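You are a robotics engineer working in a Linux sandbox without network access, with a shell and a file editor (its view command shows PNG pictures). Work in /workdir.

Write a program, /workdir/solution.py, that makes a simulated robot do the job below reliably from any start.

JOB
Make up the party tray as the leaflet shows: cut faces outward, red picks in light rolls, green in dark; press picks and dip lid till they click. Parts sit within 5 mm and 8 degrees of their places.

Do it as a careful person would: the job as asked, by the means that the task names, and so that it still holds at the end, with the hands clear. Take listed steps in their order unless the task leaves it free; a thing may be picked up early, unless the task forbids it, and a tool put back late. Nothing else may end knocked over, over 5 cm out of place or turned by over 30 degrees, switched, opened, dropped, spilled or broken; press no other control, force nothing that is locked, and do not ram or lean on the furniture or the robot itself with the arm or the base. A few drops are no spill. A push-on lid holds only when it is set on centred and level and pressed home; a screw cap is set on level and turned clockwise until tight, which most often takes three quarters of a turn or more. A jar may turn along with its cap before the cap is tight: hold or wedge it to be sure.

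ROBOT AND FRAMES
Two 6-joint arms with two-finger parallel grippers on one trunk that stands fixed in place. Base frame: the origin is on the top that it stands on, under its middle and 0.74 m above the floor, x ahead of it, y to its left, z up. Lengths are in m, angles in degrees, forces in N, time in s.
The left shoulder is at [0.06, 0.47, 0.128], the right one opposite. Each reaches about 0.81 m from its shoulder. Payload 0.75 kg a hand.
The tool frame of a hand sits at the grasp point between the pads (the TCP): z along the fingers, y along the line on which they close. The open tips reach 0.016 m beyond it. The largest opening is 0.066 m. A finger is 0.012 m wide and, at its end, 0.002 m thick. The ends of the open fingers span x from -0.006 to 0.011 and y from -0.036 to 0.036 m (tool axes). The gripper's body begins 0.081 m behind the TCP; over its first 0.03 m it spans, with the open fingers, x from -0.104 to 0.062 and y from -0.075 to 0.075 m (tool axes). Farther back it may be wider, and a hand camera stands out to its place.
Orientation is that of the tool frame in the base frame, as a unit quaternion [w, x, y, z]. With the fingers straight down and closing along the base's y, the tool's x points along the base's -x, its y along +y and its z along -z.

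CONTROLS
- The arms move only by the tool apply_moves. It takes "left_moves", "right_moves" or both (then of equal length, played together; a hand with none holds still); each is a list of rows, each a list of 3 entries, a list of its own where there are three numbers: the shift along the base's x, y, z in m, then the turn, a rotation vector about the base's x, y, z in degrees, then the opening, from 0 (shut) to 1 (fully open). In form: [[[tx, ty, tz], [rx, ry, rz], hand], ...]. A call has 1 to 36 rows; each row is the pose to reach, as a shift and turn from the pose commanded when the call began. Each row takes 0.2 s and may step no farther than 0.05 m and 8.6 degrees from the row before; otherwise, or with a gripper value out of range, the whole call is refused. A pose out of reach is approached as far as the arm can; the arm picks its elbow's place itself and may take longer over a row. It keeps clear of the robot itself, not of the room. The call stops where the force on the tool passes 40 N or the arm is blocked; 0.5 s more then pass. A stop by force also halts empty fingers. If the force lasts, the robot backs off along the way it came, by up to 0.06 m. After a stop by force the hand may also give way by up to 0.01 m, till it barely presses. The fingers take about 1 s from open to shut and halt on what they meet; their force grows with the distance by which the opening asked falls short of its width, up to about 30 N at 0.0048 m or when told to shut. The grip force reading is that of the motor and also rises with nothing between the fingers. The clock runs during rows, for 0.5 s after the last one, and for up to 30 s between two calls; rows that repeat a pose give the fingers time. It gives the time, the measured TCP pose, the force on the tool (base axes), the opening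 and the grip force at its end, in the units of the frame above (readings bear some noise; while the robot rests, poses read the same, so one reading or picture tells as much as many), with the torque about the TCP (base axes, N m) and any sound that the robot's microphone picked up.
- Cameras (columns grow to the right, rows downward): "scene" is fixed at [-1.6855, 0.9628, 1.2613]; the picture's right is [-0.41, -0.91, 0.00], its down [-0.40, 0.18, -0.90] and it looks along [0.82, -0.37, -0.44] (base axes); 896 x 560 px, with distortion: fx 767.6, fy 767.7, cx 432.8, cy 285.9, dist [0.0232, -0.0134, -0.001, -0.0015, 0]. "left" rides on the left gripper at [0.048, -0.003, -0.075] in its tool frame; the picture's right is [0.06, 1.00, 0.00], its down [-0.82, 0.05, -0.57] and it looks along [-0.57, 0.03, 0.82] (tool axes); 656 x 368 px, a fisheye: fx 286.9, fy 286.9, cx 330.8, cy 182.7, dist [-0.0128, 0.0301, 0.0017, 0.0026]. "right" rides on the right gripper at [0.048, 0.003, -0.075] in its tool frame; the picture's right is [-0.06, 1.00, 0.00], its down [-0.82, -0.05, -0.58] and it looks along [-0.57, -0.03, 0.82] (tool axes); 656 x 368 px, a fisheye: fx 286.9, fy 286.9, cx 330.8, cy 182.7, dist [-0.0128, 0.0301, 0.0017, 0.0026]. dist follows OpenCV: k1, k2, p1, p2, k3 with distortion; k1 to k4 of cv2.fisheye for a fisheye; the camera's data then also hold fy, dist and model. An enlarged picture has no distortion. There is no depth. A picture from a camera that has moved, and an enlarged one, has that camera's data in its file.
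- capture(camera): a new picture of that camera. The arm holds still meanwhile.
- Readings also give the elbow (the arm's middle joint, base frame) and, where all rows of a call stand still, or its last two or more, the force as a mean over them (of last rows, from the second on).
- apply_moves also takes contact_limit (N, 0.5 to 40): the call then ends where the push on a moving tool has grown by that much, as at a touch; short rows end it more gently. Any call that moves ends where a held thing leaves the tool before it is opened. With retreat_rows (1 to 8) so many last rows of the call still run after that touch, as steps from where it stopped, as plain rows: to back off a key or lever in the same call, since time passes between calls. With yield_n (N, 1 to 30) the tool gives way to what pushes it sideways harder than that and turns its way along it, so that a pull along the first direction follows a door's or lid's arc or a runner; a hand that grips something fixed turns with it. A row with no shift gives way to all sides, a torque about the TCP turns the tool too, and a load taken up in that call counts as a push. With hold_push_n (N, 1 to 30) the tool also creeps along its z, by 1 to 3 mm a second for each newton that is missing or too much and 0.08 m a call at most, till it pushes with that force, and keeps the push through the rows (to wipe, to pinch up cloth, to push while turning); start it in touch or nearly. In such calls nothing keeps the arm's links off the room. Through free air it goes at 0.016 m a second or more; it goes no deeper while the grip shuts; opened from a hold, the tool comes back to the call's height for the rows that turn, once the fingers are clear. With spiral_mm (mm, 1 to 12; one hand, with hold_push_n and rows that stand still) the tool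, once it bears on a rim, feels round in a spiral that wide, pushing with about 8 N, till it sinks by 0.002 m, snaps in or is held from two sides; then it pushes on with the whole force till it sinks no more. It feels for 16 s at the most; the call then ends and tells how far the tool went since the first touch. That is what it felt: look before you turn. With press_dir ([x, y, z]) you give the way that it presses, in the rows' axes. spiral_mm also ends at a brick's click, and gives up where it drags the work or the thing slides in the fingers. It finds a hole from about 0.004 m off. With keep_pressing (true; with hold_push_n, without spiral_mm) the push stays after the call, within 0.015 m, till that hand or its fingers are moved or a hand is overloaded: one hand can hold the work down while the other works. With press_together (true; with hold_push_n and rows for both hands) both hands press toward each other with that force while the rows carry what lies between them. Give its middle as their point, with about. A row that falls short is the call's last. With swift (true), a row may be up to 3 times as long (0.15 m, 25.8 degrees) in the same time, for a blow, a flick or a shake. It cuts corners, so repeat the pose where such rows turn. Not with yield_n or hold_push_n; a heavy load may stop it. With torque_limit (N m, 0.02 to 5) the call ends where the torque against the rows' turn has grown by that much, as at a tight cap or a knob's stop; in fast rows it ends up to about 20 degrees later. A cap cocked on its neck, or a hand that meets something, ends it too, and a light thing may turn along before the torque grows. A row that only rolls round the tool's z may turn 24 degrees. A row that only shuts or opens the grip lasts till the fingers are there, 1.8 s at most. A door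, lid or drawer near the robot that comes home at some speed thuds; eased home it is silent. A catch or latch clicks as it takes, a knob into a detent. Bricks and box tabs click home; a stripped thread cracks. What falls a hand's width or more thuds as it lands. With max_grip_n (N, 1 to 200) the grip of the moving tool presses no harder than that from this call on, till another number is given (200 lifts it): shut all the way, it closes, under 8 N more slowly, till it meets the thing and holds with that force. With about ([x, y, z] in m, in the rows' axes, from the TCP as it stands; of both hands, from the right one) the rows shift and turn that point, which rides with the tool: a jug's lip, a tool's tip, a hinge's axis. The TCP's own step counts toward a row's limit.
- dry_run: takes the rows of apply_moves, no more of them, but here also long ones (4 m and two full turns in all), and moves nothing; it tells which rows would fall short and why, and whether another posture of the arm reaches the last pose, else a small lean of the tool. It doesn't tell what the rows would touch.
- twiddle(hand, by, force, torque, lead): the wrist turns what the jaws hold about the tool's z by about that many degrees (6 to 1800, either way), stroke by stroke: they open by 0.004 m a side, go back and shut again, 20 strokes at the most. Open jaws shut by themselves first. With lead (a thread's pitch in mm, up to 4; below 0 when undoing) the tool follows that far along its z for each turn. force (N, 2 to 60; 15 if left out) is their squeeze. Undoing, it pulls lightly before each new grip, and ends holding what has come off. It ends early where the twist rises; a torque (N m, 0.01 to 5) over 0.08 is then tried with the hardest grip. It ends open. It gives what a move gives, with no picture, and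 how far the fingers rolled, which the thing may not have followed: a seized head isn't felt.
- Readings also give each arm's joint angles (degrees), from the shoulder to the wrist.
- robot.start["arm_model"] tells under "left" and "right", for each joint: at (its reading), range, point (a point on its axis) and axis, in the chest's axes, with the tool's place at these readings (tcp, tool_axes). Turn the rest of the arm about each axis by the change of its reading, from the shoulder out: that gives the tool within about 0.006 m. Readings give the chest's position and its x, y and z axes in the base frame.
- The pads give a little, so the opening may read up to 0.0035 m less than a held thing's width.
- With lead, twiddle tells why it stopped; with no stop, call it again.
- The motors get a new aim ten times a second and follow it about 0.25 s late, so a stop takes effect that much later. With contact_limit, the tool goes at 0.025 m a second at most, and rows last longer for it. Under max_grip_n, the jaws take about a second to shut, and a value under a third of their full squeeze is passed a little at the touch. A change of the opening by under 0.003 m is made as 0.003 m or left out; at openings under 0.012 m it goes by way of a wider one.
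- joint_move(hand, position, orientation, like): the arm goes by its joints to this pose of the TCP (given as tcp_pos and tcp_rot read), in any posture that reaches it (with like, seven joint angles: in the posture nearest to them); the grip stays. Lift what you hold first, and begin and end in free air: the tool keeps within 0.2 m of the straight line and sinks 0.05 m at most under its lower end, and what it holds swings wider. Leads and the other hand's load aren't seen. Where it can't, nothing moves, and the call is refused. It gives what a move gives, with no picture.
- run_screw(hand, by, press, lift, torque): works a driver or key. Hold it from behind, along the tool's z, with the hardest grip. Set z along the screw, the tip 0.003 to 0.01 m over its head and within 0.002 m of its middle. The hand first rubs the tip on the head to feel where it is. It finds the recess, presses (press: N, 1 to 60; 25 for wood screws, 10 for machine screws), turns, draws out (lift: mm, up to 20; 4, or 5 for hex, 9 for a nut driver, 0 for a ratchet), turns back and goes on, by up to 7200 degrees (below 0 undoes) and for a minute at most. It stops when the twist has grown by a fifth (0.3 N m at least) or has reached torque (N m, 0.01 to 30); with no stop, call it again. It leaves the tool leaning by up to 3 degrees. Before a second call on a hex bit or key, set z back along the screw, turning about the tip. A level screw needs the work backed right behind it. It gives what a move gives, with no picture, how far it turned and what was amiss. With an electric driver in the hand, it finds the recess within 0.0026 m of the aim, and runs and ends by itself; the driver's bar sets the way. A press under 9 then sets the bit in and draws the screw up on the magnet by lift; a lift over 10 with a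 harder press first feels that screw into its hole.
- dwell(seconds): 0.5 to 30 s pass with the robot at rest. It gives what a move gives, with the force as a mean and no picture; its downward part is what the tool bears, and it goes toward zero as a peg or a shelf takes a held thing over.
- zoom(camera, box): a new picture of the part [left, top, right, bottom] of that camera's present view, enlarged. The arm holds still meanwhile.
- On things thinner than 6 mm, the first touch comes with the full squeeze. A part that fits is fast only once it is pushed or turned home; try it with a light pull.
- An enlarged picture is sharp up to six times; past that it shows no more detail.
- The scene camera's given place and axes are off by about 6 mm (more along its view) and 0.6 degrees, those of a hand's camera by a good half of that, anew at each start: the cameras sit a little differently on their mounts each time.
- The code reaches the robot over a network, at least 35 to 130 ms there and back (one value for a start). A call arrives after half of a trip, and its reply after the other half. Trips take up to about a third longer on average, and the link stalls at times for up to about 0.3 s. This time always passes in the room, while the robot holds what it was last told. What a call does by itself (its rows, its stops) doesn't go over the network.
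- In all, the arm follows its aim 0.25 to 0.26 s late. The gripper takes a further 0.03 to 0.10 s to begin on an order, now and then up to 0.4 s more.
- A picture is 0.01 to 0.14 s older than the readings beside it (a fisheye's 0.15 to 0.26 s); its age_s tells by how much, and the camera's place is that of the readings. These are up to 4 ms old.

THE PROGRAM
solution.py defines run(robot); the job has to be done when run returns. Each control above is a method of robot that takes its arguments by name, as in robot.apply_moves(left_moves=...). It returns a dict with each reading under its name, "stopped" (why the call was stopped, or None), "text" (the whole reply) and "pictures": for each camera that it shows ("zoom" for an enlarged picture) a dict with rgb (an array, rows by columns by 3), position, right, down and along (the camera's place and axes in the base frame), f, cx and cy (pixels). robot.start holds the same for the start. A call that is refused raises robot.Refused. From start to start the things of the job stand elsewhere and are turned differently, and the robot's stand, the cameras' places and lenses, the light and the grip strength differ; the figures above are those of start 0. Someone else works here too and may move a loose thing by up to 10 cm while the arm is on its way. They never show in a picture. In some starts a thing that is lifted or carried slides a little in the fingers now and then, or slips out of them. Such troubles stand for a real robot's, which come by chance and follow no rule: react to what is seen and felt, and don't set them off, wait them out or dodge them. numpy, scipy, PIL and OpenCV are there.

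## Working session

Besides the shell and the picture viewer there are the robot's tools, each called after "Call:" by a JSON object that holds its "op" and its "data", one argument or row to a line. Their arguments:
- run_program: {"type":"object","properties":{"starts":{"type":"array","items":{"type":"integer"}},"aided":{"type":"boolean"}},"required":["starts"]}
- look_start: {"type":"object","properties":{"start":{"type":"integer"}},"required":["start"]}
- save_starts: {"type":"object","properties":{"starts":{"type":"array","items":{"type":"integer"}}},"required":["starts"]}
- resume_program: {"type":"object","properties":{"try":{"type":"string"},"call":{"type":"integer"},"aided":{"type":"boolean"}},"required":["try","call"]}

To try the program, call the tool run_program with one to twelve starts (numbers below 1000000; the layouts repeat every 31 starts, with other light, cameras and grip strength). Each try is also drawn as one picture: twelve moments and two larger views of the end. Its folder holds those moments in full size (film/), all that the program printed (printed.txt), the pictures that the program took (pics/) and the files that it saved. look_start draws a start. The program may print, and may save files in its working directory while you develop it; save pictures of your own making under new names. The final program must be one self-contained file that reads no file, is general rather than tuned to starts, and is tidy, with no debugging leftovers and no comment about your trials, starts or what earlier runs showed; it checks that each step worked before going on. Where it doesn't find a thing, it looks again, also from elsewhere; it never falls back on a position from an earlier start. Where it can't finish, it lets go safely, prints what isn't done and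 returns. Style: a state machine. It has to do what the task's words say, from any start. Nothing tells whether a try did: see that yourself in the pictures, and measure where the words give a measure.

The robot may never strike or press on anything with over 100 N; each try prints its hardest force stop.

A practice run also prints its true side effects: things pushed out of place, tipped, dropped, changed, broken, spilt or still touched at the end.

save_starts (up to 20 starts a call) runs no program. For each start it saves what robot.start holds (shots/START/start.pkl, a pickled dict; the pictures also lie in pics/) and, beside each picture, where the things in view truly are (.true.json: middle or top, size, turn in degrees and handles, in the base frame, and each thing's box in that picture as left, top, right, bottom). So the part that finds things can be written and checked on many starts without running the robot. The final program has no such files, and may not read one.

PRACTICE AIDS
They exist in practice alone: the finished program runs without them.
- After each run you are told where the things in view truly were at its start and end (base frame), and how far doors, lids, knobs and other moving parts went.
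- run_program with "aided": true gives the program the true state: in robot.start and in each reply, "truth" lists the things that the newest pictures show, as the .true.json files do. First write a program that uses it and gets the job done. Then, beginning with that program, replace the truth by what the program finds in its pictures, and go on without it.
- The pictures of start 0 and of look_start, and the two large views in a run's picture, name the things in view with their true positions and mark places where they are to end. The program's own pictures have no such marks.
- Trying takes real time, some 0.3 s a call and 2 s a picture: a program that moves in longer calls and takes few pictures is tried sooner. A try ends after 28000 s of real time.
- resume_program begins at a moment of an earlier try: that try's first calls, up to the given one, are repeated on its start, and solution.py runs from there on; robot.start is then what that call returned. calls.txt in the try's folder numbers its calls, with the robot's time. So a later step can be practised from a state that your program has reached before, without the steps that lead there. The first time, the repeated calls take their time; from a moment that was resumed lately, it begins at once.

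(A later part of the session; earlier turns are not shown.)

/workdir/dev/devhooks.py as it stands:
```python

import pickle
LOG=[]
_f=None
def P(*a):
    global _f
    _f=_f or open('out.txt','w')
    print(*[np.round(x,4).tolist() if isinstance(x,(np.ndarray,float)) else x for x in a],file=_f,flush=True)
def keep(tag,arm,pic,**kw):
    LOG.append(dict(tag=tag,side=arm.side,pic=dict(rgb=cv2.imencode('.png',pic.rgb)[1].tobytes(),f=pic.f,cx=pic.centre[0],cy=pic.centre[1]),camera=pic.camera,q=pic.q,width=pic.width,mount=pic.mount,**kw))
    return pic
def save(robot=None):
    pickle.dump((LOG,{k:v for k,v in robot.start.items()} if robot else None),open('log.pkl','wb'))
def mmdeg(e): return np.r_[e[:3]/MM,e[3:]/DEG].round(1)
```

```bash
cd /workdir && cat build.sh && ls -la src dev runs | head -100
```

```text
#!/bin/bash
cd /workdir
if [ -n "$1" ]; then cat src/[0-9]*.py dev/devhooks.py "$@" > solution.py; else cat src/[0-9]*.py > solution.py; fi
python3 -m py_compile solution.py
dev:
total 152312
drwxr-xr-x  3 agent agent      4096 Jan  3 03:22 .
drwxr-xr-x 10 agent agent      4096 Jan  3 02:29 ..
-rw-r--r--  1 agent agent      1988 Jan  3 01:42 base0.py
-rw-r--r--  1 agent agent      1434 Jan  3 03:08 boot.py
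-rw-r--r--  1 agent agent     11147 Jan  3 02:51 c10.pkl
drwxr-xr-x  2 agent agent      4096 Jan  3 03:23 cache
-rw-r--r--  1 agent agent      1674 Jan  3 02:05 cal.py
-rw-r--r--  1 agent agent      1689 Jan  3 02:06 cal2.py
-rw-r--r--  1 agent agent      1320 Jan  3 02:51 cal3.py
-rw-r--r--  1 agent agent      1925 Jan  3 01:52 common.py
-rw-r--r--  1 agent agent      2299 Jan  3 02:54 design.py
-rw-r--r--  1 agent agent       624 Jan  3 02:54 devhooks.py
-rw-r--r--  1 agent agent      2773 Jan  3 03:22 dims.py
-rw-r--r--  1 agent agent      1230 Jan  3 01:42 e1.py
-rw-r--r--  1 agent agent      1601 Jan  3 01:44 e2.py
-rw-r--r--  1 agent agent      1434 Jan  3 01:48 e3.py
-rw-r--r--  1 agent agent       841 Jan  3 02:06 e4.py
-rw-r--r--  1 agent agent       930 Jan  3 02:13 e5.py
-rw-r--r--  1 agent agent      1998 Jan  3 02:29 e6.py
-rw-r--r--  1 agent agent       889 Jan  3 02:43 e7.py
-rw-r--r--  1 agent agent       486 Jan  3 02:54 e8.py
-rw-r--r--  1 agent agent       661 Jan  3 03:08 e9.py
-rw-r--r--  1 agent agent      2731 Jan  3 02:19 kin0.py
-rw-r--r--  1 agent agent      2607 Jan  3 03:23 lib.py
-rw-r--r--  1 agent agent      1006 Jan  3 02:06 mont.py
-rw-r--r--  1 agent agent 155811131 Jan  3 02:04 pf.pkl
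-rw-r--r--  1 agent agent      3381 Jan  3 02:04 plat.py
-rw-r--r--  1 agent agent     30751 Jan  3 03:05 s13.pkl
-rw-r--r--  1 agent agent       774 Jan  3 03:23 t1.py
-rw-r--r--  1 agent agent       953 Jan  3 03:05 t2.py

runs:
total 92
drwxr-xr-x 23 agent agent 4096 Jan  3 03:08 .
drwxr-xr-x 10 agent agent 4096 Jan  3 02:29 ..
drwxr-xr-x  4 agent agent 4096 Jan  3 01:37 003_start2
drwxr-xr-x  3 agent agent 4096 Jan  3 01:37 004_start2
drwxr-xr-x  4 agent agent 4096 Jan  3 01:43 005_start3
drwxr-xr-x  4 agent agent 4096 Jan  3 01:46 006_start3
drwxr-xr-x  4 agent agent 4096 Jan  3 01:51 007_start1
drwxr-xr-x  4 agent agent 4096 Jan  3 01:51 007_start3
drwxr-xr-x  4 agent agent 4096 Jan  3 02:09 008_start5
drwxr-xr-x  4 agent agent 4096 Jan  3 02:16 009_start36
drwxr-xr-x  4 agent agent 4096 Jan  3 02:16 009_start5
drwxr-xr-x  4 agent agent 4096 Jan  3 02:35 010_start3
drwxr-xr-x  4 agent agent 4096 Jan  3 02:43 011_start3
drwxr-xr-x  4 agent agent 4096 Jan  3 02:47 012_start3
drwxr-xr-x  4 agent agent 4096 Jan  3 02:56 013_start0
drwxr-xr-x  4 agent agent 4096 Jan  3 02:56 013_start1
drwxr-xr-x  4 agent agent 4096 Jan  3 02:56 013_start12
drwxr-xr-x  4 agent agent 4096 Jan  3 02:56 013_start16
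drwxr-xr-x  4 agent agent 4096 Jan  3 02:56 013_start23
drwxr-xr-x  4 agent agent 4096 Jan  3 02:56 013_start26
drwxr-xr-x  4 agent agent 4096 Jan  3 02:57 013_start6
drwxr-xr-x  4 agent agent 4096 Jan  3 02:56 013_start8
drwxr-xr-x  4 agent agent 4096 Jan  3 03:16 014_start3

src:
total 60
drwxr-xr-x  2 agent agent 4096 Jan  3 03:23 .
drwxr-xr-x 10 agent agent 4096 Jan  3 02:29 ..
-rw-r--r--  1 agent agent 2477 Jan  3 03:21 10_geometry.py
-rw-r--r--  1 agent agent 3427 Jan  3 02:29 20_kinematics.py
-rw-r--r--  1 agent agent 8847 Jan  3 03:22 30_picture.py
-rw-r--r--  1 agent agent 3565 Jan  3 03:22 40_platter.py
-rw-r--r--  1 agent agent 4408 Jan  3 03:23 45_parts.py
-rw-r--r--  1 agent agent 6663 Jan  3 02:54 50_arm.py
-rw-r--r--  1 agent agent 2895 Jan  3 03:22 55_calibration.py
-rw-r--r--  1 agent agent 4422 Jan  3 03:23 60_maps.py
```

```bash
cd /workdir && cat src/10_geometry.py src/20_kinematics.py src/30_picture.py
```

```text
import time
from functools import cached_property, partial

import cv2
import numpy as np
from scipy.optimize import least_squares
from scipy.spatial import ConvexHull
from scipy.spatial.transform import Rotation

MM = 1e-3
DEG = np.pi / 180
UP = np.array([0.0, 0.0, 1.0])


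class Trouble(Exception):
    """A step did not work out; the text says what was seen or felt."""


# ---------------------------------------------------------------- geometry

def rx(a):
    c, s = np.cos(a), np.sin(a)
    return np.array([[1, 0, 0], [0, c, -s], [0, s, c]])


def ry(a):
    c, s = np.cos(a), np.sin(a)
    return np.array([[c, 0, s], [0, 1, 0], [-s, 0, c]])


def rz(a):
    c, s = np.cos(a), np.sin(a)
    return np.array([[c, -s, 0], [s, c, 0], [0, 0, 1]])


def rot(vector):
    return cv2.Rodrigues(np.array(vector, float))[0]


def rotvec(matrix):
    return Rotation.from_matrix(matrix).as_rotvec()


def norm(v, axis=None):
    return np.linalg.norm(v, axis=axis)


def unit(v):
    v = np.asarray(v, float)
    return v / (np.linalg.norm(v, axis=-1, keepdims=True) + 1e-12)


def wrap(angle, period=2 * np.pi):
    return (angle + period / 2) % period - period / 2


def frame(rotation=None, position=(0, 0, 0)):
    pose = np.eye(4)
    if rotation is not None:
        pose[:3, :3] = rotation
    pose[:3, 3] = position
    return pose


def inv(pose):
    return frame(pose[:3, :3].T, -pose[:3, :3].T @ pose[:3, 3])


def apply(pose, points):
    return np.asarray(points, float) @ pose[:3, :3].T + pose[:3, 3]


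def shifted(pose, shift):
    return frame(pose[:3, :3], pose[:3, 3] + shift)


def nudged(pose, step):
    """The pose shifted by step[:3] and turned about its own origin by step[3:]."""
    return frame(rot(step[3:6]) @ pose[:3, :3], pose[:3, 3] + step[:3])


def between(a, b):
    """The step that nudges pose a into pose b."""
    return np.r_[b[:3, 3] - a[:3, 3], rotvec(b[:3, :3] @ a[:3, :3].T)]


def heading(v):
    return np.arctan2(v[1], v[0])


def tilt_of(pose):
    return np.arccos(np.clip(pose[2, 2], -1, 1))


def downward(yaw, lean=0.0):
    """Fingers down, camera facing along yaw, fingertips swung that way by lean."""
    return rz(yaw) @ ry(np.pi - lean)


def circle(radius, height=0.0, count=48):
    """Points on a level circle, and the outward direction at each."""
    turn = np.arange(count) * 2 * np.pi / count
    outward = np.c_[np.cos(turn), np.sin(turn), np.zeros(count)]
    return outward * radius + UP * height, outward


# -------------------------------------------------------------- kinematics

class Linkage:
    """Six joints: waist, shoulder, elbow, forearm roll, wrist pitch, wrist roll."""

    LOW = np.array([-150, -60, 27, -100, 18, -166]) * DEG
    HIGH = np.array([150, 64, 165, 100, 119, 166]) * DEG

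    def __init__(self, start, side):
        model = start["arm_model"][side]
        point = np.array(model["point"])
        self.signs = np.array([-1, 1, 1, -1, 1, -1]) if side == "left" else np.ones(6)
        q = self.angles(model["at"])
        self.shoulder = point[1] + np.array(start["chest position"])
        self.upper = (rz(q[0]) @ ry(q[1])).T @ (point[3] - point[1]) * [1, 0, 1]
        self.fore = norm(point[5] - point[3])
        self.hand = norm(np.array(model["tcp"]) - point[5])

    def angles(self, reading):
        return np.array(reading)[[0, 1, 3, 4, 5, 6]] * self.signs * DEG

    def chain(self, q):
        """Tool pose, a point on each joint's axis, and the axes."""
        waist = rz(q[0])
        arm = waist @ ry(q[1])
        elbow = self.shoulder + arm @ self.upper
        fore = arm @ ry(q[2])
        wrist = elbow + fore[:, 2] * self.fore
        rolled = fore @ rz(q[3])
        hand = rolled @ ry(q[4])
        pose = frame(hand @ rz(q[5]), wrist + hand[:, 2] * self.hand)
        points = np.array([self.shoulder, self.shoulder, elbow, wrist, wrist, wrist])
        return pose, points, np.array([UP, waist[:, 1], waist[:, 1], fore[:, 2], rolled[:, 1], hand[:, 2]])

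    def forward(self, q):
        return self.chain(q)[0]

    def jacobian(self, q, point=(0, 0, 0)):
        pose, points, axes = self.chain(q)
        return np.vstack([np.cross(axes, apply(pose, point) - points).T, axes.T])

    def inverse(self, pose):
        wrist = pose[:3, 3] - self.hand * pose[:3, 2] - self.shoulder
        upper, crook = norm(self.upper), np.arctan2(self.upper[0], self.upper[2])
        cosine = (wrist @ wrist - upper ** 2 - self.fore ** 2) / (2 * upper * self.fore)
        if abs(cosine) > 1:
            return None
        bend = np.arccos(cosine)
        waist = heading(wrist)
        lift = (np.arctan2(np.hypot(wrist[0], wrist[1]), wrist[2]) - crook
                - np.arctan2(self.fore * np.sin(bend), upper + self.fore * cosine))
        w = (rz(waist) @ ry(lift + bend + crook)).T @ pose[:3, :3]
        return np.array([waist, lift, bend + crook, np.arctan2(w[1, 2], w[0, 2]),
                         np.arccos(np.clip(w[2, 2], -1, 1)), np.arctan2(w[2, 1], -w[2, 0])])

    def load(self, q):
        """Torque of the arm's own weight about each joint (N m)."""
        pose, points, axes = self.chain(q)
        masses = ((0.8, (points[1] + points[2]) / 2, 2), (0.6, (points[2] + points[3]) / 2, 4),
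                  (0.9, apply(pose, [-0.01, 0, -0.11]), 6))
        torque = np.zeros(6)
        for mass, centre, carriers in masses:
            arm = centre - points[:carriers]
            torque[:carriers] += 9.81 * mass * (axes[:carriers, 1] * arm[:, 0] - axes[:carriers, 0] * arm[:, 1])
        return torque

    def sag_and_stick(self, q):
        """How far each motor's aim leads it at rest, and the half width of its dead band."""
        shoulder = self.load(q)[1]
        sag = np.array([0, -0.06 - 0.155 * shoulder, -0.5, 0, -0.08, 0])
        stick = np.array([0.13, 0.2 + 0.085 * abs(shoulder), 0.3, 0.15, 0.17, 0.15])
        return sag * DEG, stick * DEG


# ---------------------------------------------------------------- pictures

def camera_pose(data):
    axes = np.array([data["right"], data["down"], data["along"]], float).T
    return frame(rot(rotvec(axes)), data["position"])


def finger_points(points, width, side):
    """Points of a finger, given in mm from its pad, in the tool frame."""
    return (np.array(points, float) * MM + [0, width / 2, 0]) * [1, side, 1]


class Picture:
    """An undistorted picture from a hand camera, with the hand's state when it was taken."""

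    FINGER = (((-1.5, 0, 16.5), (9.2, 0, 16.5), (9.2, 0.5, 15), (-22, 5.7, -45), (19, 17.5, -28), (19, 3, -28)),
              ((19, 3, -28), (19, 70, -28), (-22, 5.7, -45), (25, 3, -50), (25, 70, -50), (-28, 7, -60)))

    def __init__(self, data, tool, mount, q, width, balance=np.ones(3, np.float32)):
        self.rgb = np.ascontiguousarray(data["rgb"])
        self.f, self.centre = data["f"], np.array([data["cx"], data["cy"]])
        self.tool, self.mount, self.q, self.width = tool, mount, q, width
        self.balance = balance

    @property
    def camera(self):
        return self.tool @ self.mount

    @property
    def eye(self):
        return self.camera[:3, 3]

    def project(self, points):
        camera = self.camera
        seen = (np.asarray(points) - camera[:3, 3]) @ camera[:3, :3]
        return np.clip(seen[..., :2] / np.maximum(seen[..., 2:], 1e-3) * self.f + self.centre, -9000, 9000)

    def rays(self, pixels):
        flat = (np.asarray(pixels, float) - self.centre) / self.f
        return unit(np.concatenate([flat, np.ones_like(flat[..., :1])], -1) @ self.camera[:3, :3].T)

    def on_plane(self, pixels, height):
        rays = self.rays(pixels)
        return self.eye + rays * (height - self.eye[2]) / np.minimum(rays[..., 2:], -1e-3)

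    def scale(self, point):
        """Pixels to a metre at that point."""
        return self.f / max((point - self.eye) @ self.camera[:3, 2], 0.02)

    @staticmethod
    def sample(image, pixels):
        grid = np.asarray(pixels, np.float32)
        flat = grid.reshape(-1, grid.shape[-2], 2)
        values = cv2.remap(image, flat[..., 0], flat[..., 1], cv2.INTER_LINEAR, borderValue=0)
        return values.reshape(grid.shape[:-1] + image.shape[2:])

    def outline(self, points):
        """Mask of the convex hull of the points."""
        mask = np.zeros(self.rgb.shape[:2], np.uint8)
        hull = cv2.convexHull(self.project(points).astype(np.float32))
        return cv2.fillConvexPoly(mask, np.round(hull * 8).astype(np.int32), 1, shift=3)

    @cached_property
    def colour(self):
        """Red, green and blue, lightly smoothed and with the camera's colour cast taken out."""
        return cv2.GaussianBlur(self.rgb.astype(np.float32), (0, 0), 0.7) * self.balance

    @cached_property
    def grey(self):
        return self.colour.mean(2)

    @cached_property
    def blue(self):
        return self.colour[..., 2].copy()

    @cached_property
    def green(self):
        return self.colour[..., 1] - self.colour[..., 0]

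    @cached_property
    def clear(self):
        """Mask of what the fingers leave in view."""
        hidden = sum(self.outline(apply(self.tool, finger_points(part, self.width, side)))
                     for part in self.FINGER for side in (-1, 1))
        hidden[[0, -1]] = hidden[:, [0, -1]] = 1
        grow = 2 * int(self.f / 90) + 1
        return (cv2.dilate(hidden, np.ones((grow, grow), np.uint8)) == 0).astype(np.uint8)

    def normals(self, points, along, outward):
        """Pixels of points on edges, and the edges' normals in the picture."""
        pixels = self.project(points)
        tangent = self.project(points + 1e-4 * along) - pixels
        normals = unit(tangent[:, ::-1] * [1, -1])
        facing = ((self.project(points + 1e-4 * outward) - pixels) * normals).sum(1)
        return pixels, normals * np.where(facing < 0, -1, 1)[:, None]

    def contour(self, pieces, count):
        """Points, pixels and normals along the outer contour of convex pieces."""
        rings = [piece[cv2.convexHull(self.project(piece).astype(np.float32), returnPoints=False)[:, 0]] for piece in pieces]
        corners = [self.project(ring) for ring in rings]
        sides = [np.roll(ring, -1, 0) - ring for ring in corners]
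        outwards = [unit(side[:, ::-1] * [1, -1]) for side in sides]
        pitch = max(norm(side, axis=1).sum() for side in sides) / count + 1e-6
        rows = []
        for k, ring in enumerate(rings):
            length = np.r_[0, np.cumsum(norm(sides[k], axis=1))]
            at = np.interp(np.arange(pitch / 2, length[-1], pitch), length, np.arange(len(length)))
            index = at.astype(int)
            points = ring[index] + (np.roll(ring, -1, 0) - ring)[index] * (at - index)[:, None]
            pixels = self.project(points)
            outer = np.ones(len(at), bool)
            for other in set(range(len(rings))) - {k}:
                outer &= ((pixels[:, None] - corners[other]) * outwards[other]).sum(2).max(1) > 0
            rows.append(np.c_[points, pixels, outwards[k][index]][outer])
        return np.hsplit(np.vstack(rows), [3, 5])

    def edges(self, image, points, pixels, normals, reach, sign, faint, mask=None):
        """Seek the steepest step of the image along each normal.

        Each row of the result holds point, pixel found, normal and weight (0 where there is no step).
        A step is faint below that share of the brightness. Points that the mask hides are left out.
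        """
        mask = self.clear if mask is None else mask
        keep = self.sample(mask, pixels) > 0 if len(pixels) else []
        if not np.any(keep):
            return np.zeros((0, 8))
        points, pixels, normals = points[keep], pixels[keep], normals[keep]
        pitch = max(0.5, reach / 30)
        steps = np.arange(-reach - 2 * pitch, reach + 2.01 * pitch, pitch)
        lines = pixels[:, None] + steps[:, None] * normals[:, None]
        profile = self.sample(image, lines)
        slope = (profile[:, 2:] - profile[:, :-2]) / np.sqrt(2 * pitch)
        slope = norm(slope, axis=2) if slope.ndim == 3 else slope * sign if sign else np.abs(slope)
        slope = slope * self.sample(mask, lines[:, 1:-1]) / (self.sample(self.grey, lines).mean(1, keepdims=True) + 8)
        best = (slope * (1 - 0.3 * (steps[1:-1] / reach) ** 2))[:, 1:-1].argmax(1) + 1
        before, peak, after = (slope[np.arange(len(best)), best + k] for k in (-1, 0, 1))
        offset = steps[best + 1] + pitch * np.clip((before - after) / 2 / np.minimum(before - 2 * peak + after, -1e-9), -1, 1)
        weight = np.where(peak > faint, np.minimum(1, peak / faint / 3), 0)
        return np.c_[points, pixels + offset[:, None] * normals, normals, weight]


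class Fit:
    """A pose moved until a shape's edges lie on the edges found in the pictures.

    match(pose, picture, reach) gives the edges; spread says how far the pose may be from the
    guess (shift, then turn); share is the part of the visible edges that ended up on the shape.
    """

    def __init__(self, match, guess, pictures, reaches, spread, grain=0.5):
        pose, prior = guess, np.diag(1 / np.array(spread, float) ** 2)
        for reach in reaches:
            found = [(picture, match(pose, picture, reach * picture.f / 380)) for picture in pictures]
            found = [(picture, apply(inv(pose), rows[:, :3]), rows[:, 3:5], rows[:, 5:7], rows[:, 7])
                     for picture, rows in found]
            weight = np.concatenate([item[4] for item in found])
            tolerance = max(grain, reach / 6)
            for _ in range(5):
                misfit, slopes = self.linearised(pose, found)
                trust = weight / (1 + (misfit / tolerance) ** 2) / (3 * tolerance) ** 2
                gradient = slopes.T @ (trust * misfit) + prior @ between(guess, pose)
                pose = nudged(pose, -np.linalg.solve(slopes.T @ (slopes * trust[:, None]) + prior, gradient))
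        self.pose = pose
        self.count = int(np.sum((weight > 0) & (np.abs(misfit) < 2 * grain)))
        self.share = self.count / max(len(weight), 1)

    @staticmethod
    def linearised(pose, found):
        misfits, slopes = [], []
        for picture, points, pixels, normals, _ in found:
            points, camera = apply(pose, points), picture.camera
            flat = (picture.project(points) - picture.centre) / picture.f
            depth = np.maximum((points - camera[:3, 3]) @ camera[:3, 2], 1e-3)
            pull = np.c_[normals, -(normals * flat).sum(1)] @ camera[:3, :3].T * (picture.f / depth)[:, None]
            misfits.append(((flat * picture.f + picture.centre - pixels) * normals).sum(1))
            slopes.append(np.c_[pull, np.cross(points - pose[:3, 3], pull)])
        return np.concatenate(misfits), np.vstack(slopes)
```

```bash
cd /workdir && cat src/40_platter.py src/45_parts.py src/50_arm.py
```

```text
# ----------------------------------------------------------------- platter

class Platter:
    """The platter; its x axis points to the far pocket, and pocket k lies at k * 60 degrees."""

    RADIUS, FLOOR, POCKET = 0.146, 0.0035, 0.088

    def __init__(self):
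        self.pose = None
        self.rims = [circle(radius, height, 96) for radius, height in ((0.146, 0.0145), (0.1408, 0.016), (0.128, 0.0035))]
        walls = [(points, outward * side) for side, (points, outward) in
                 ((-1, circle(0.0215, 0.0095)), (1, circle(0.0258, 0.0103)))]
        along = np.linspace(-0.021, 0.021, 7)[:, None]
        for pocket in range(6):
            for quarter in range(4):
                out, side = rz(pocket * np.pi / 3 + quarter * np.pi / 2).T[:2]
                for facing, span in zip((-1, 1), (0.0283, 0.0318) if quarter % 2 else (0.027, 0.0306)):
                    middle = rz(pocket * np.pi / 3) @ [self.POCKET, 0, 0.0074] + span * out
                    walls.append((middle + along * side, np.tile(facing * out, (7, 1))))
        self.walls = tuple(np.vstack(part) for part in zip(*walls))

    def pocket(self, index):
        return self.pose @ frame(rz(index * np.pi / 3)) @ frame(position=[self.POCKET, 0, self.FLOOR])

    def match(self, pose, picture, reach, mask=None, depth=4):
        """Edges found for the outer rim, its crest, the edge of the floor and the pocket walls."""
        parts = ((self.rims[0], 1, 0.1, -9, 0.9), (self.rims[1], 0, 0.04, -9, 9),
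                 (self.rims[2], 0, 0.04, -9, 0.8), (self.walls, -1, 0.04, 0.2, 9))
        rows = []
        for (points, outward), sign, faint, least, most in parts[:depth]:
            points, outward = apply(pose, points), outward @ pose[:3, :3].T
            facing = ((picture.eye - points) * outward).sum(1) / (picture.eye - points)[:, 2]
            points, outward = (part[(facing > least) & (facing < most)] for part in (points, outward))
            pixels, normals = picture.normals(points, np.cross(pose[:3, 2], outward), outward)
            rows.append(picture.edges(picture.grey, points, pixels, normals, reach, sign, faint, mask))
        return np.vstack(rows)

    def spot(self, picture, near):
        """The middle of the dark disc that lies within 0.15 m of a point."""
        shifts = np.stack(np.meshgrid(*[np.arange(-0.15, 0.15, 0.005)] * 2, [0]), -1).reshape(-1, 1, 3) + near * [1, 1, 0]
        inside, outside = (picture.project(shifts + circle(self.RADIUS + d, 0.014)[0]) for d in (-0.012, 0.012))
        clear = picture.sample(picture.clear, inside) * picture.sample(picture.clear, outside)
        step = np.clip(np.log((picture.sample(picture.grey, outside) + 8) / (picture.sample(picture.grey, inside) + 8)), -0.7, 0.7)
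        return shifts[(step * clear).sum(1).argmax(), 0]

    def find(self, picture, guess, spread, mask=None):
        """Fit the platter from a rough guess: first its rim, then its turn, then all its edges."""
        rim, whole = (partial(self.match, mask=mask, depth=depth) for depth in (1, 4))
        start = frame(guess[:3, :3], self.spot(picture, guess[:3, 3]))
        start = Fit(rim, start, [picture], (25, 15, 8, 4, 3), spread).pose
        turned = [start @ frame(rz(turn)) for turn in np.arange(-28, 30, 4) * DEG]
        turned = sorted((Fit(whole, pose, [picture], (6, 4), spread, 0.6) for pose in turned), key=lambda fit: -fit.count)
        fits = [Fit(whole, fit.pose, [picture], (6, 5, 4, 3, 2, 1.5), spread, 0.4) for fit in turned[:3]]
        return max(fits, key=lambda fit: fit.count)


# ------------------------------------------------------------------- parts

def turned(*profile):
    """Corners of a round, convex piece from (radius, height) pairs in mm."""
    return np.vstack([circle(radius * MM, height * MM, 32)[0] for radius, height in profile])


def extruded(profile, half_length):
    """Corners of a piece from one half of its section, (x, z) in mm, drawn out along y."""
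    return np.array([(sx * x, sy * half_length, z) for x, z in profile for sx in (-1, 1) for sy in (-1, 1)]) * MM


class Part:
    """A loose thing; its pose has the origin in the middle of its underside, with z up."""

    PIECES = ()

    def __init__(self, name):
        self.name = name
        self.pose = None
        self.corners = np.vstack(self.PIECES)
        self.middle = (self.corners.min(0) + self.corners.max(0)) / 2

    @property
    def centre(self):
        return apply(self.pose, self.middle)

    def contour(self, pose, picture, count=70):
        return picture.contour([apply(pose, piece) for piece in self.PIECES], count)

    @staticmethod
    def ring(pose, picture, radius, height, count):
        points, outward = circle(radius, height, count)
        points, outward = apply(pose, points), outward @ pose[:3, :3].T
        return points, *picture.normals(points, np.cross(pose[:3, 2], outward), outward)

    @staticmethod
    def faces(pose, picture, point, normal):
        """How squarely a face is turned to the camera: 1 head on, 0 edge on."""
        return unit(picture.eye - apply(pose, point)) @ pose[:3, :3] @ normal


class Roll(Part):
    """A sandwich portion: crust along x, cut faces along y, a hole in its top."""

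    HEIGHT = 0.056
    CRUMB = ((25.6, 36), (25, 39.3), (23.1, 43.8), (19.9, 47.5), (15, 50.4), (7.8, 52), (0, 52.4))
    PIECES = (extruded(((20, 0), (24, 2.2), (26.8, 8), (28.1, 17), (28.1, 33.5), (27.1, 40), (25, 45.3), (21.5, 49.9),
                        (16.2, 53.4), (8.5, 55.5), (0, 56)), 24.5),)

    def match(self, pose, picture, reach, mask):
        rows = [picture.edges(picture.colour, *self.contour(pose, picture), reach, 0, 0.05, mask)]
        near = min(reach, 3 * MM * picture.scale(pose[:3, 3]))
        if self.faces(pose, picture, UP * self.HEIGHT, UP) > 0.5:
            rows.append(picture.edges(picture.grey, *self.ring(pose, picture, 0.0046, 0.0559, 12), near, 1, 0.015, mask))
        for side in (-1, 1):
            if self.faces(pose, picture, [0, side * 0.025, 0.045], [0, side, 0]) > 0.2:
                arc = extruded(self.CRUMB, 24.4)[1::2] * [1, side, 1]
                arc = np.vstack([arc[::2], arc[-3::-2]])
                points = apply(pose, (arc[1:] + arc[:-1]) / 2)
                along = unit(np.diff(arc, axis=0)) @ pose[:3, :3].T
                seen = picture.normals(points, along, unit(points - apply(pose, [0, side * 0.025, 0.033])))
                rows.append(picture.edges(picture.grey, points, *seen, near, -1, 0.02, mask))
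            if self.faces(pose, picture, [side * 0.028, 0, 0.034], [side, 0, 0.1]) > 0.1:
                points = apply(pose, [(side * 0.0282, y, 0.0338) for y in np.linspace(-0.022, 0.022, 10)])
                seen = picture.normals(points, pose[:3, 1], pose[:3, 2])
                rows.append(picture.edges(picture.green, points, *seen, near, -1, 0.04, mask))
        return np.vstack(rows)


class Cup(Part):
    HEIGHT = 0.040
    PIECES = (turned((20.1, 0), (25.1, 32)), turned((25.9, 32.3), (25.9, 39.5), (25.4, 40)))

    def match(self, pose, picture, reach, mask):
        rows = [picture.edges(picture.colour, *self.contour(pose, picture, 50), reach, 0, 0.03, mask)]
        if self.faces(pose, picture, UP * self.HEIGHT, UP) > 0.2:
            rows.append(picture.edges(picture.blue, *self.ring(pose, picture, 0.0235, self.HEIGHT, 50), reach, 1, 0.05, mask))
        return np.vstack(rows)


class Lid(Part):
    HEIGHT = 0.010
    PIECES = (turned((29, 0), (28.8, 9), (28, 10)),)

    def match(self, pose, picture, reach, mask):
        return picture.edges(picture.colour, *self.contour(pose, picture, 80), reach, 0, 0.012, mask)


class Pick(Part):
    HEIGHT, BEAD = 0.072, 0.062
    PIECES = (turned((3.2, 53), (6.3, 56.7), (6.3, 69), (3.7, 72)), turned((0.5, 0), (1.4, 5), (1.4, 53)))

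    def match(self, pose, picture, reach, mask):
        return picture.edges(picture.colour, *self.contour(pose, picture, 50), reach, 0, 0.04, mask)


# --------------------------------------------------------------------- arm

class Arm:
    """One arm: poses are true poses, corrected by what the calibration has found."""

    OPEN = 0.066
    NEAR, WIDE = [150, 0, 510, 200], [110, 0, 550, 120]

    def __init__(self, robot, side):
        self.robot, self.side = robot, side
        self.sign = 1 if side == "left" else -1
        self.links = Linkage(robot.start, side)
        self.offset = np.zeros(6)
        self.slack = np.zeros(6)
        self.opening = 1.0
        self.read(robot.start)
        self.mount = inv(self.pose) @ camera_pose(robot.start["pictures"][side])

    def read(self, reply):
        """Merge the joint and pose readings into fine joint angles."""
        q = self.links.angles(reply[self.side + "_joint angles"])
        w, x, y, z = reply[self.side + "_tcp_rot"]
        pose = frame(Rotation.from_quat([x, y, z, w]).as_matrix(), reply[self.side + "_tcp_pos"])
        weight = np.repeat([1e4, 1400], 3)
        rows = np.vstack([self.links.jacobian(q) * weight[:, None], 1800 * np.eye(6)])
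        error = np.r_[between(self.links.forward(q), pose) * weight, np.zeros(6)]
        self.q = q + np.linalg.lstsq(rows, error, rcond=None)[0]
        self.width = reply[self.side + "_gripper_width"]
        self.reply = reply

    def pose_at(self, q):
        return self.links.forward(q + self.offset)

    @property
    def pose(self):
        return self.pose_at(self.q)

    def solve(self, pose, spare=0.0):
        """Joint readings that put the tool at the pose, or None."""
        q = self.links.inverse(pose)
        if q is None:
            return None
        q = q - self.offset
        inside = np.all(q > Linkage.LOW + spare) and np.all(q < Linkage.HIGH - spare)
        return q if inside else None

    def send(self, aims, start, **options):
        """Play a list of motor aims, given the aim that holds now."""
        origin = self.links.forward(start)
        steps = [between(origin, self.links.forward(aim)) for aim in aims]
        rows = [[step[:3].tolist(), (step[3:] / DEG).tolist(), self.opening] for step in steps]
        self.read(self.robot.apply_moves(**{self.side + "_moves": rows}, **options))
        return self.reply

    def follow(self, path, **options):
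        """Run through joint positions, one a row, leading each motor by its sag and friction."""
        before, slack = self.q, self.slack
        start = before + self.links.sag_and_stick(before)[0] + slack
        aims, last = [], before
        for q in path:
            sag, stick = self.links.sag_and_stick(q)
            slack = np.clip(slack + 40 * (q - last), -stick, stick)
            aims.append(q + sag + slack)
            last = q
        self.send(aims + aims[-1:], start, **options)
        moved = self.q - before
        planned = np.abs(last - before) > 0.01 * DEG
        self.slack = np.where(~planned & (np.abs(moved) > 0.1 * DEG), np.sign(moved) * stick, slack)
        return self.reply

    def rows_between(self, a, b, speed):
        poses = [self.links.forward(a + (b - a) * t) for t in np.linspace(0, 1, 9)]
        steps = np.array([between(p, n) for p, n in zip(poses, poses[1:])])
        return 8 * max(norm(steps[:, :3], axis=1).max() / (0.2 * speed), norm(steps[:, 3:], axis=1).max() / (6 * DEG))

    def swing(self, goal, speed=0.16):
        """Go to joint positions along a straight line in joint space, easing in and out."""
        legs = int(np.ceil(self.rows_between(self.q, goal, speed) / 24 + 1e-6))
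        for left in range(legs, 0, -1):
            start, end = self.q, self.q + (goal - self.q) / left
            count = int(np.ceil(self.rows_between(start, end, speed))) + 4
            pace = np.minimum(1, np.minimum(np.arange(1, count + 1), np.arange(count, 0, -1)) / 3)
            if self.follow([start + (end - start) * t for t in np.cumsum(pace) / pace.sum()])["stopped"]:
                raise Trouble(f"{self.side} arm stopped on its way: {self.reply['stopped']}")

    def line(self, goal, speed=0.06, **options):
        """Move the tool in a straight line."""
        start = self.pose
        step = between(start, goal)
        count = int(np.ceil(max(norm(step[:3]) / (0.2 * speed), norm(step[3:]) / (4 * DEG), 2)))
        count = min(count, 33)
        path = []
        for t in np.r_[np.arange(1, count) / count, 1 - 0.3 / count, 1]:
            pose = nudged(start, step * t)
            q = self.links.inverse(pose)
            if q is None:
                raise Trouble(f"{self.side} arm cannot reach along its line")
            path.append(q - self.offset)
        return self.follow(path, **options)

    def trim(self, goal, point=(0, 0, 0), within=0.6 * MM, height=1.2 * MM, tries=8):
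        """Bring a point of the tool onto its goal, moving the sticky big joints only if need be."""
        for attempt in range(tries + 1):
            pose = self.pose
            error = np.r_[apply(goal, point) - apply(pose, point), between(pose, goal)[3:]]
            if attempt == tries or (norm(error[:2]) < within and abs(error[2]) < height and norm(error[3:]) < 1.2 * DEG):
                return error
            weight = 1 / np.array([within / 2, within / 2, height, 0.7 * DEG, 0.7 * DEG, 0.7 * DEG])
            jacobian = self.links.jacobian(self.q, point) * weight[:, None]
            free = np.ones(6, bool)
            for _ in range(2):
                step = np.zeros(6)
                rows = np.vstack([jacobian[:, free], np.diag(np.array([0.6, 1.0, 1.0, 0.3, 0.3, 0.3])[free]) / DEG])
                step[free] = np.linalg.lstsq(rows, np.r_[error * weight, np.zeros(free.sum())], rcond=None)[0]
                free = np.abs(step) > np.array([0.06, 0.08, 0.12, 0.04, 0.04, 0.2]) * DEG
            self.follow([self.q + step * t for t in (0.3, 0.6, 0.85, 1)])

    def grip(self, width, force=200):
        """Set the opening; with a force, the jaws halt on what they meet and hold it so hard."""
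        self.opening = float(np.clip(width / self.OPEN, 0, 1))
        return self.send([self.q] * 3, self.q, max_grip_n=force)

    def photograph(self, box=NEAR):
        """An enlarged picture of part of the hand camera's view, once the picture has caught up."""
        time.sleep(0.25)
        data = self.robot.zoom(camera=self.side, box=box)["pictures"]["zoom"]
        return Picture(data, self.pose, self.mount, self.q, self.width)

    def station(self, x, y, z, yaw, lean):
        """Joint readings for a pose that is given for the left arm and mirrored for the right."""
        return self.links.inverse(frame(downward(self.sign * yaw * DEG, lean * DEG), [x, self.sign * y, z]))
```

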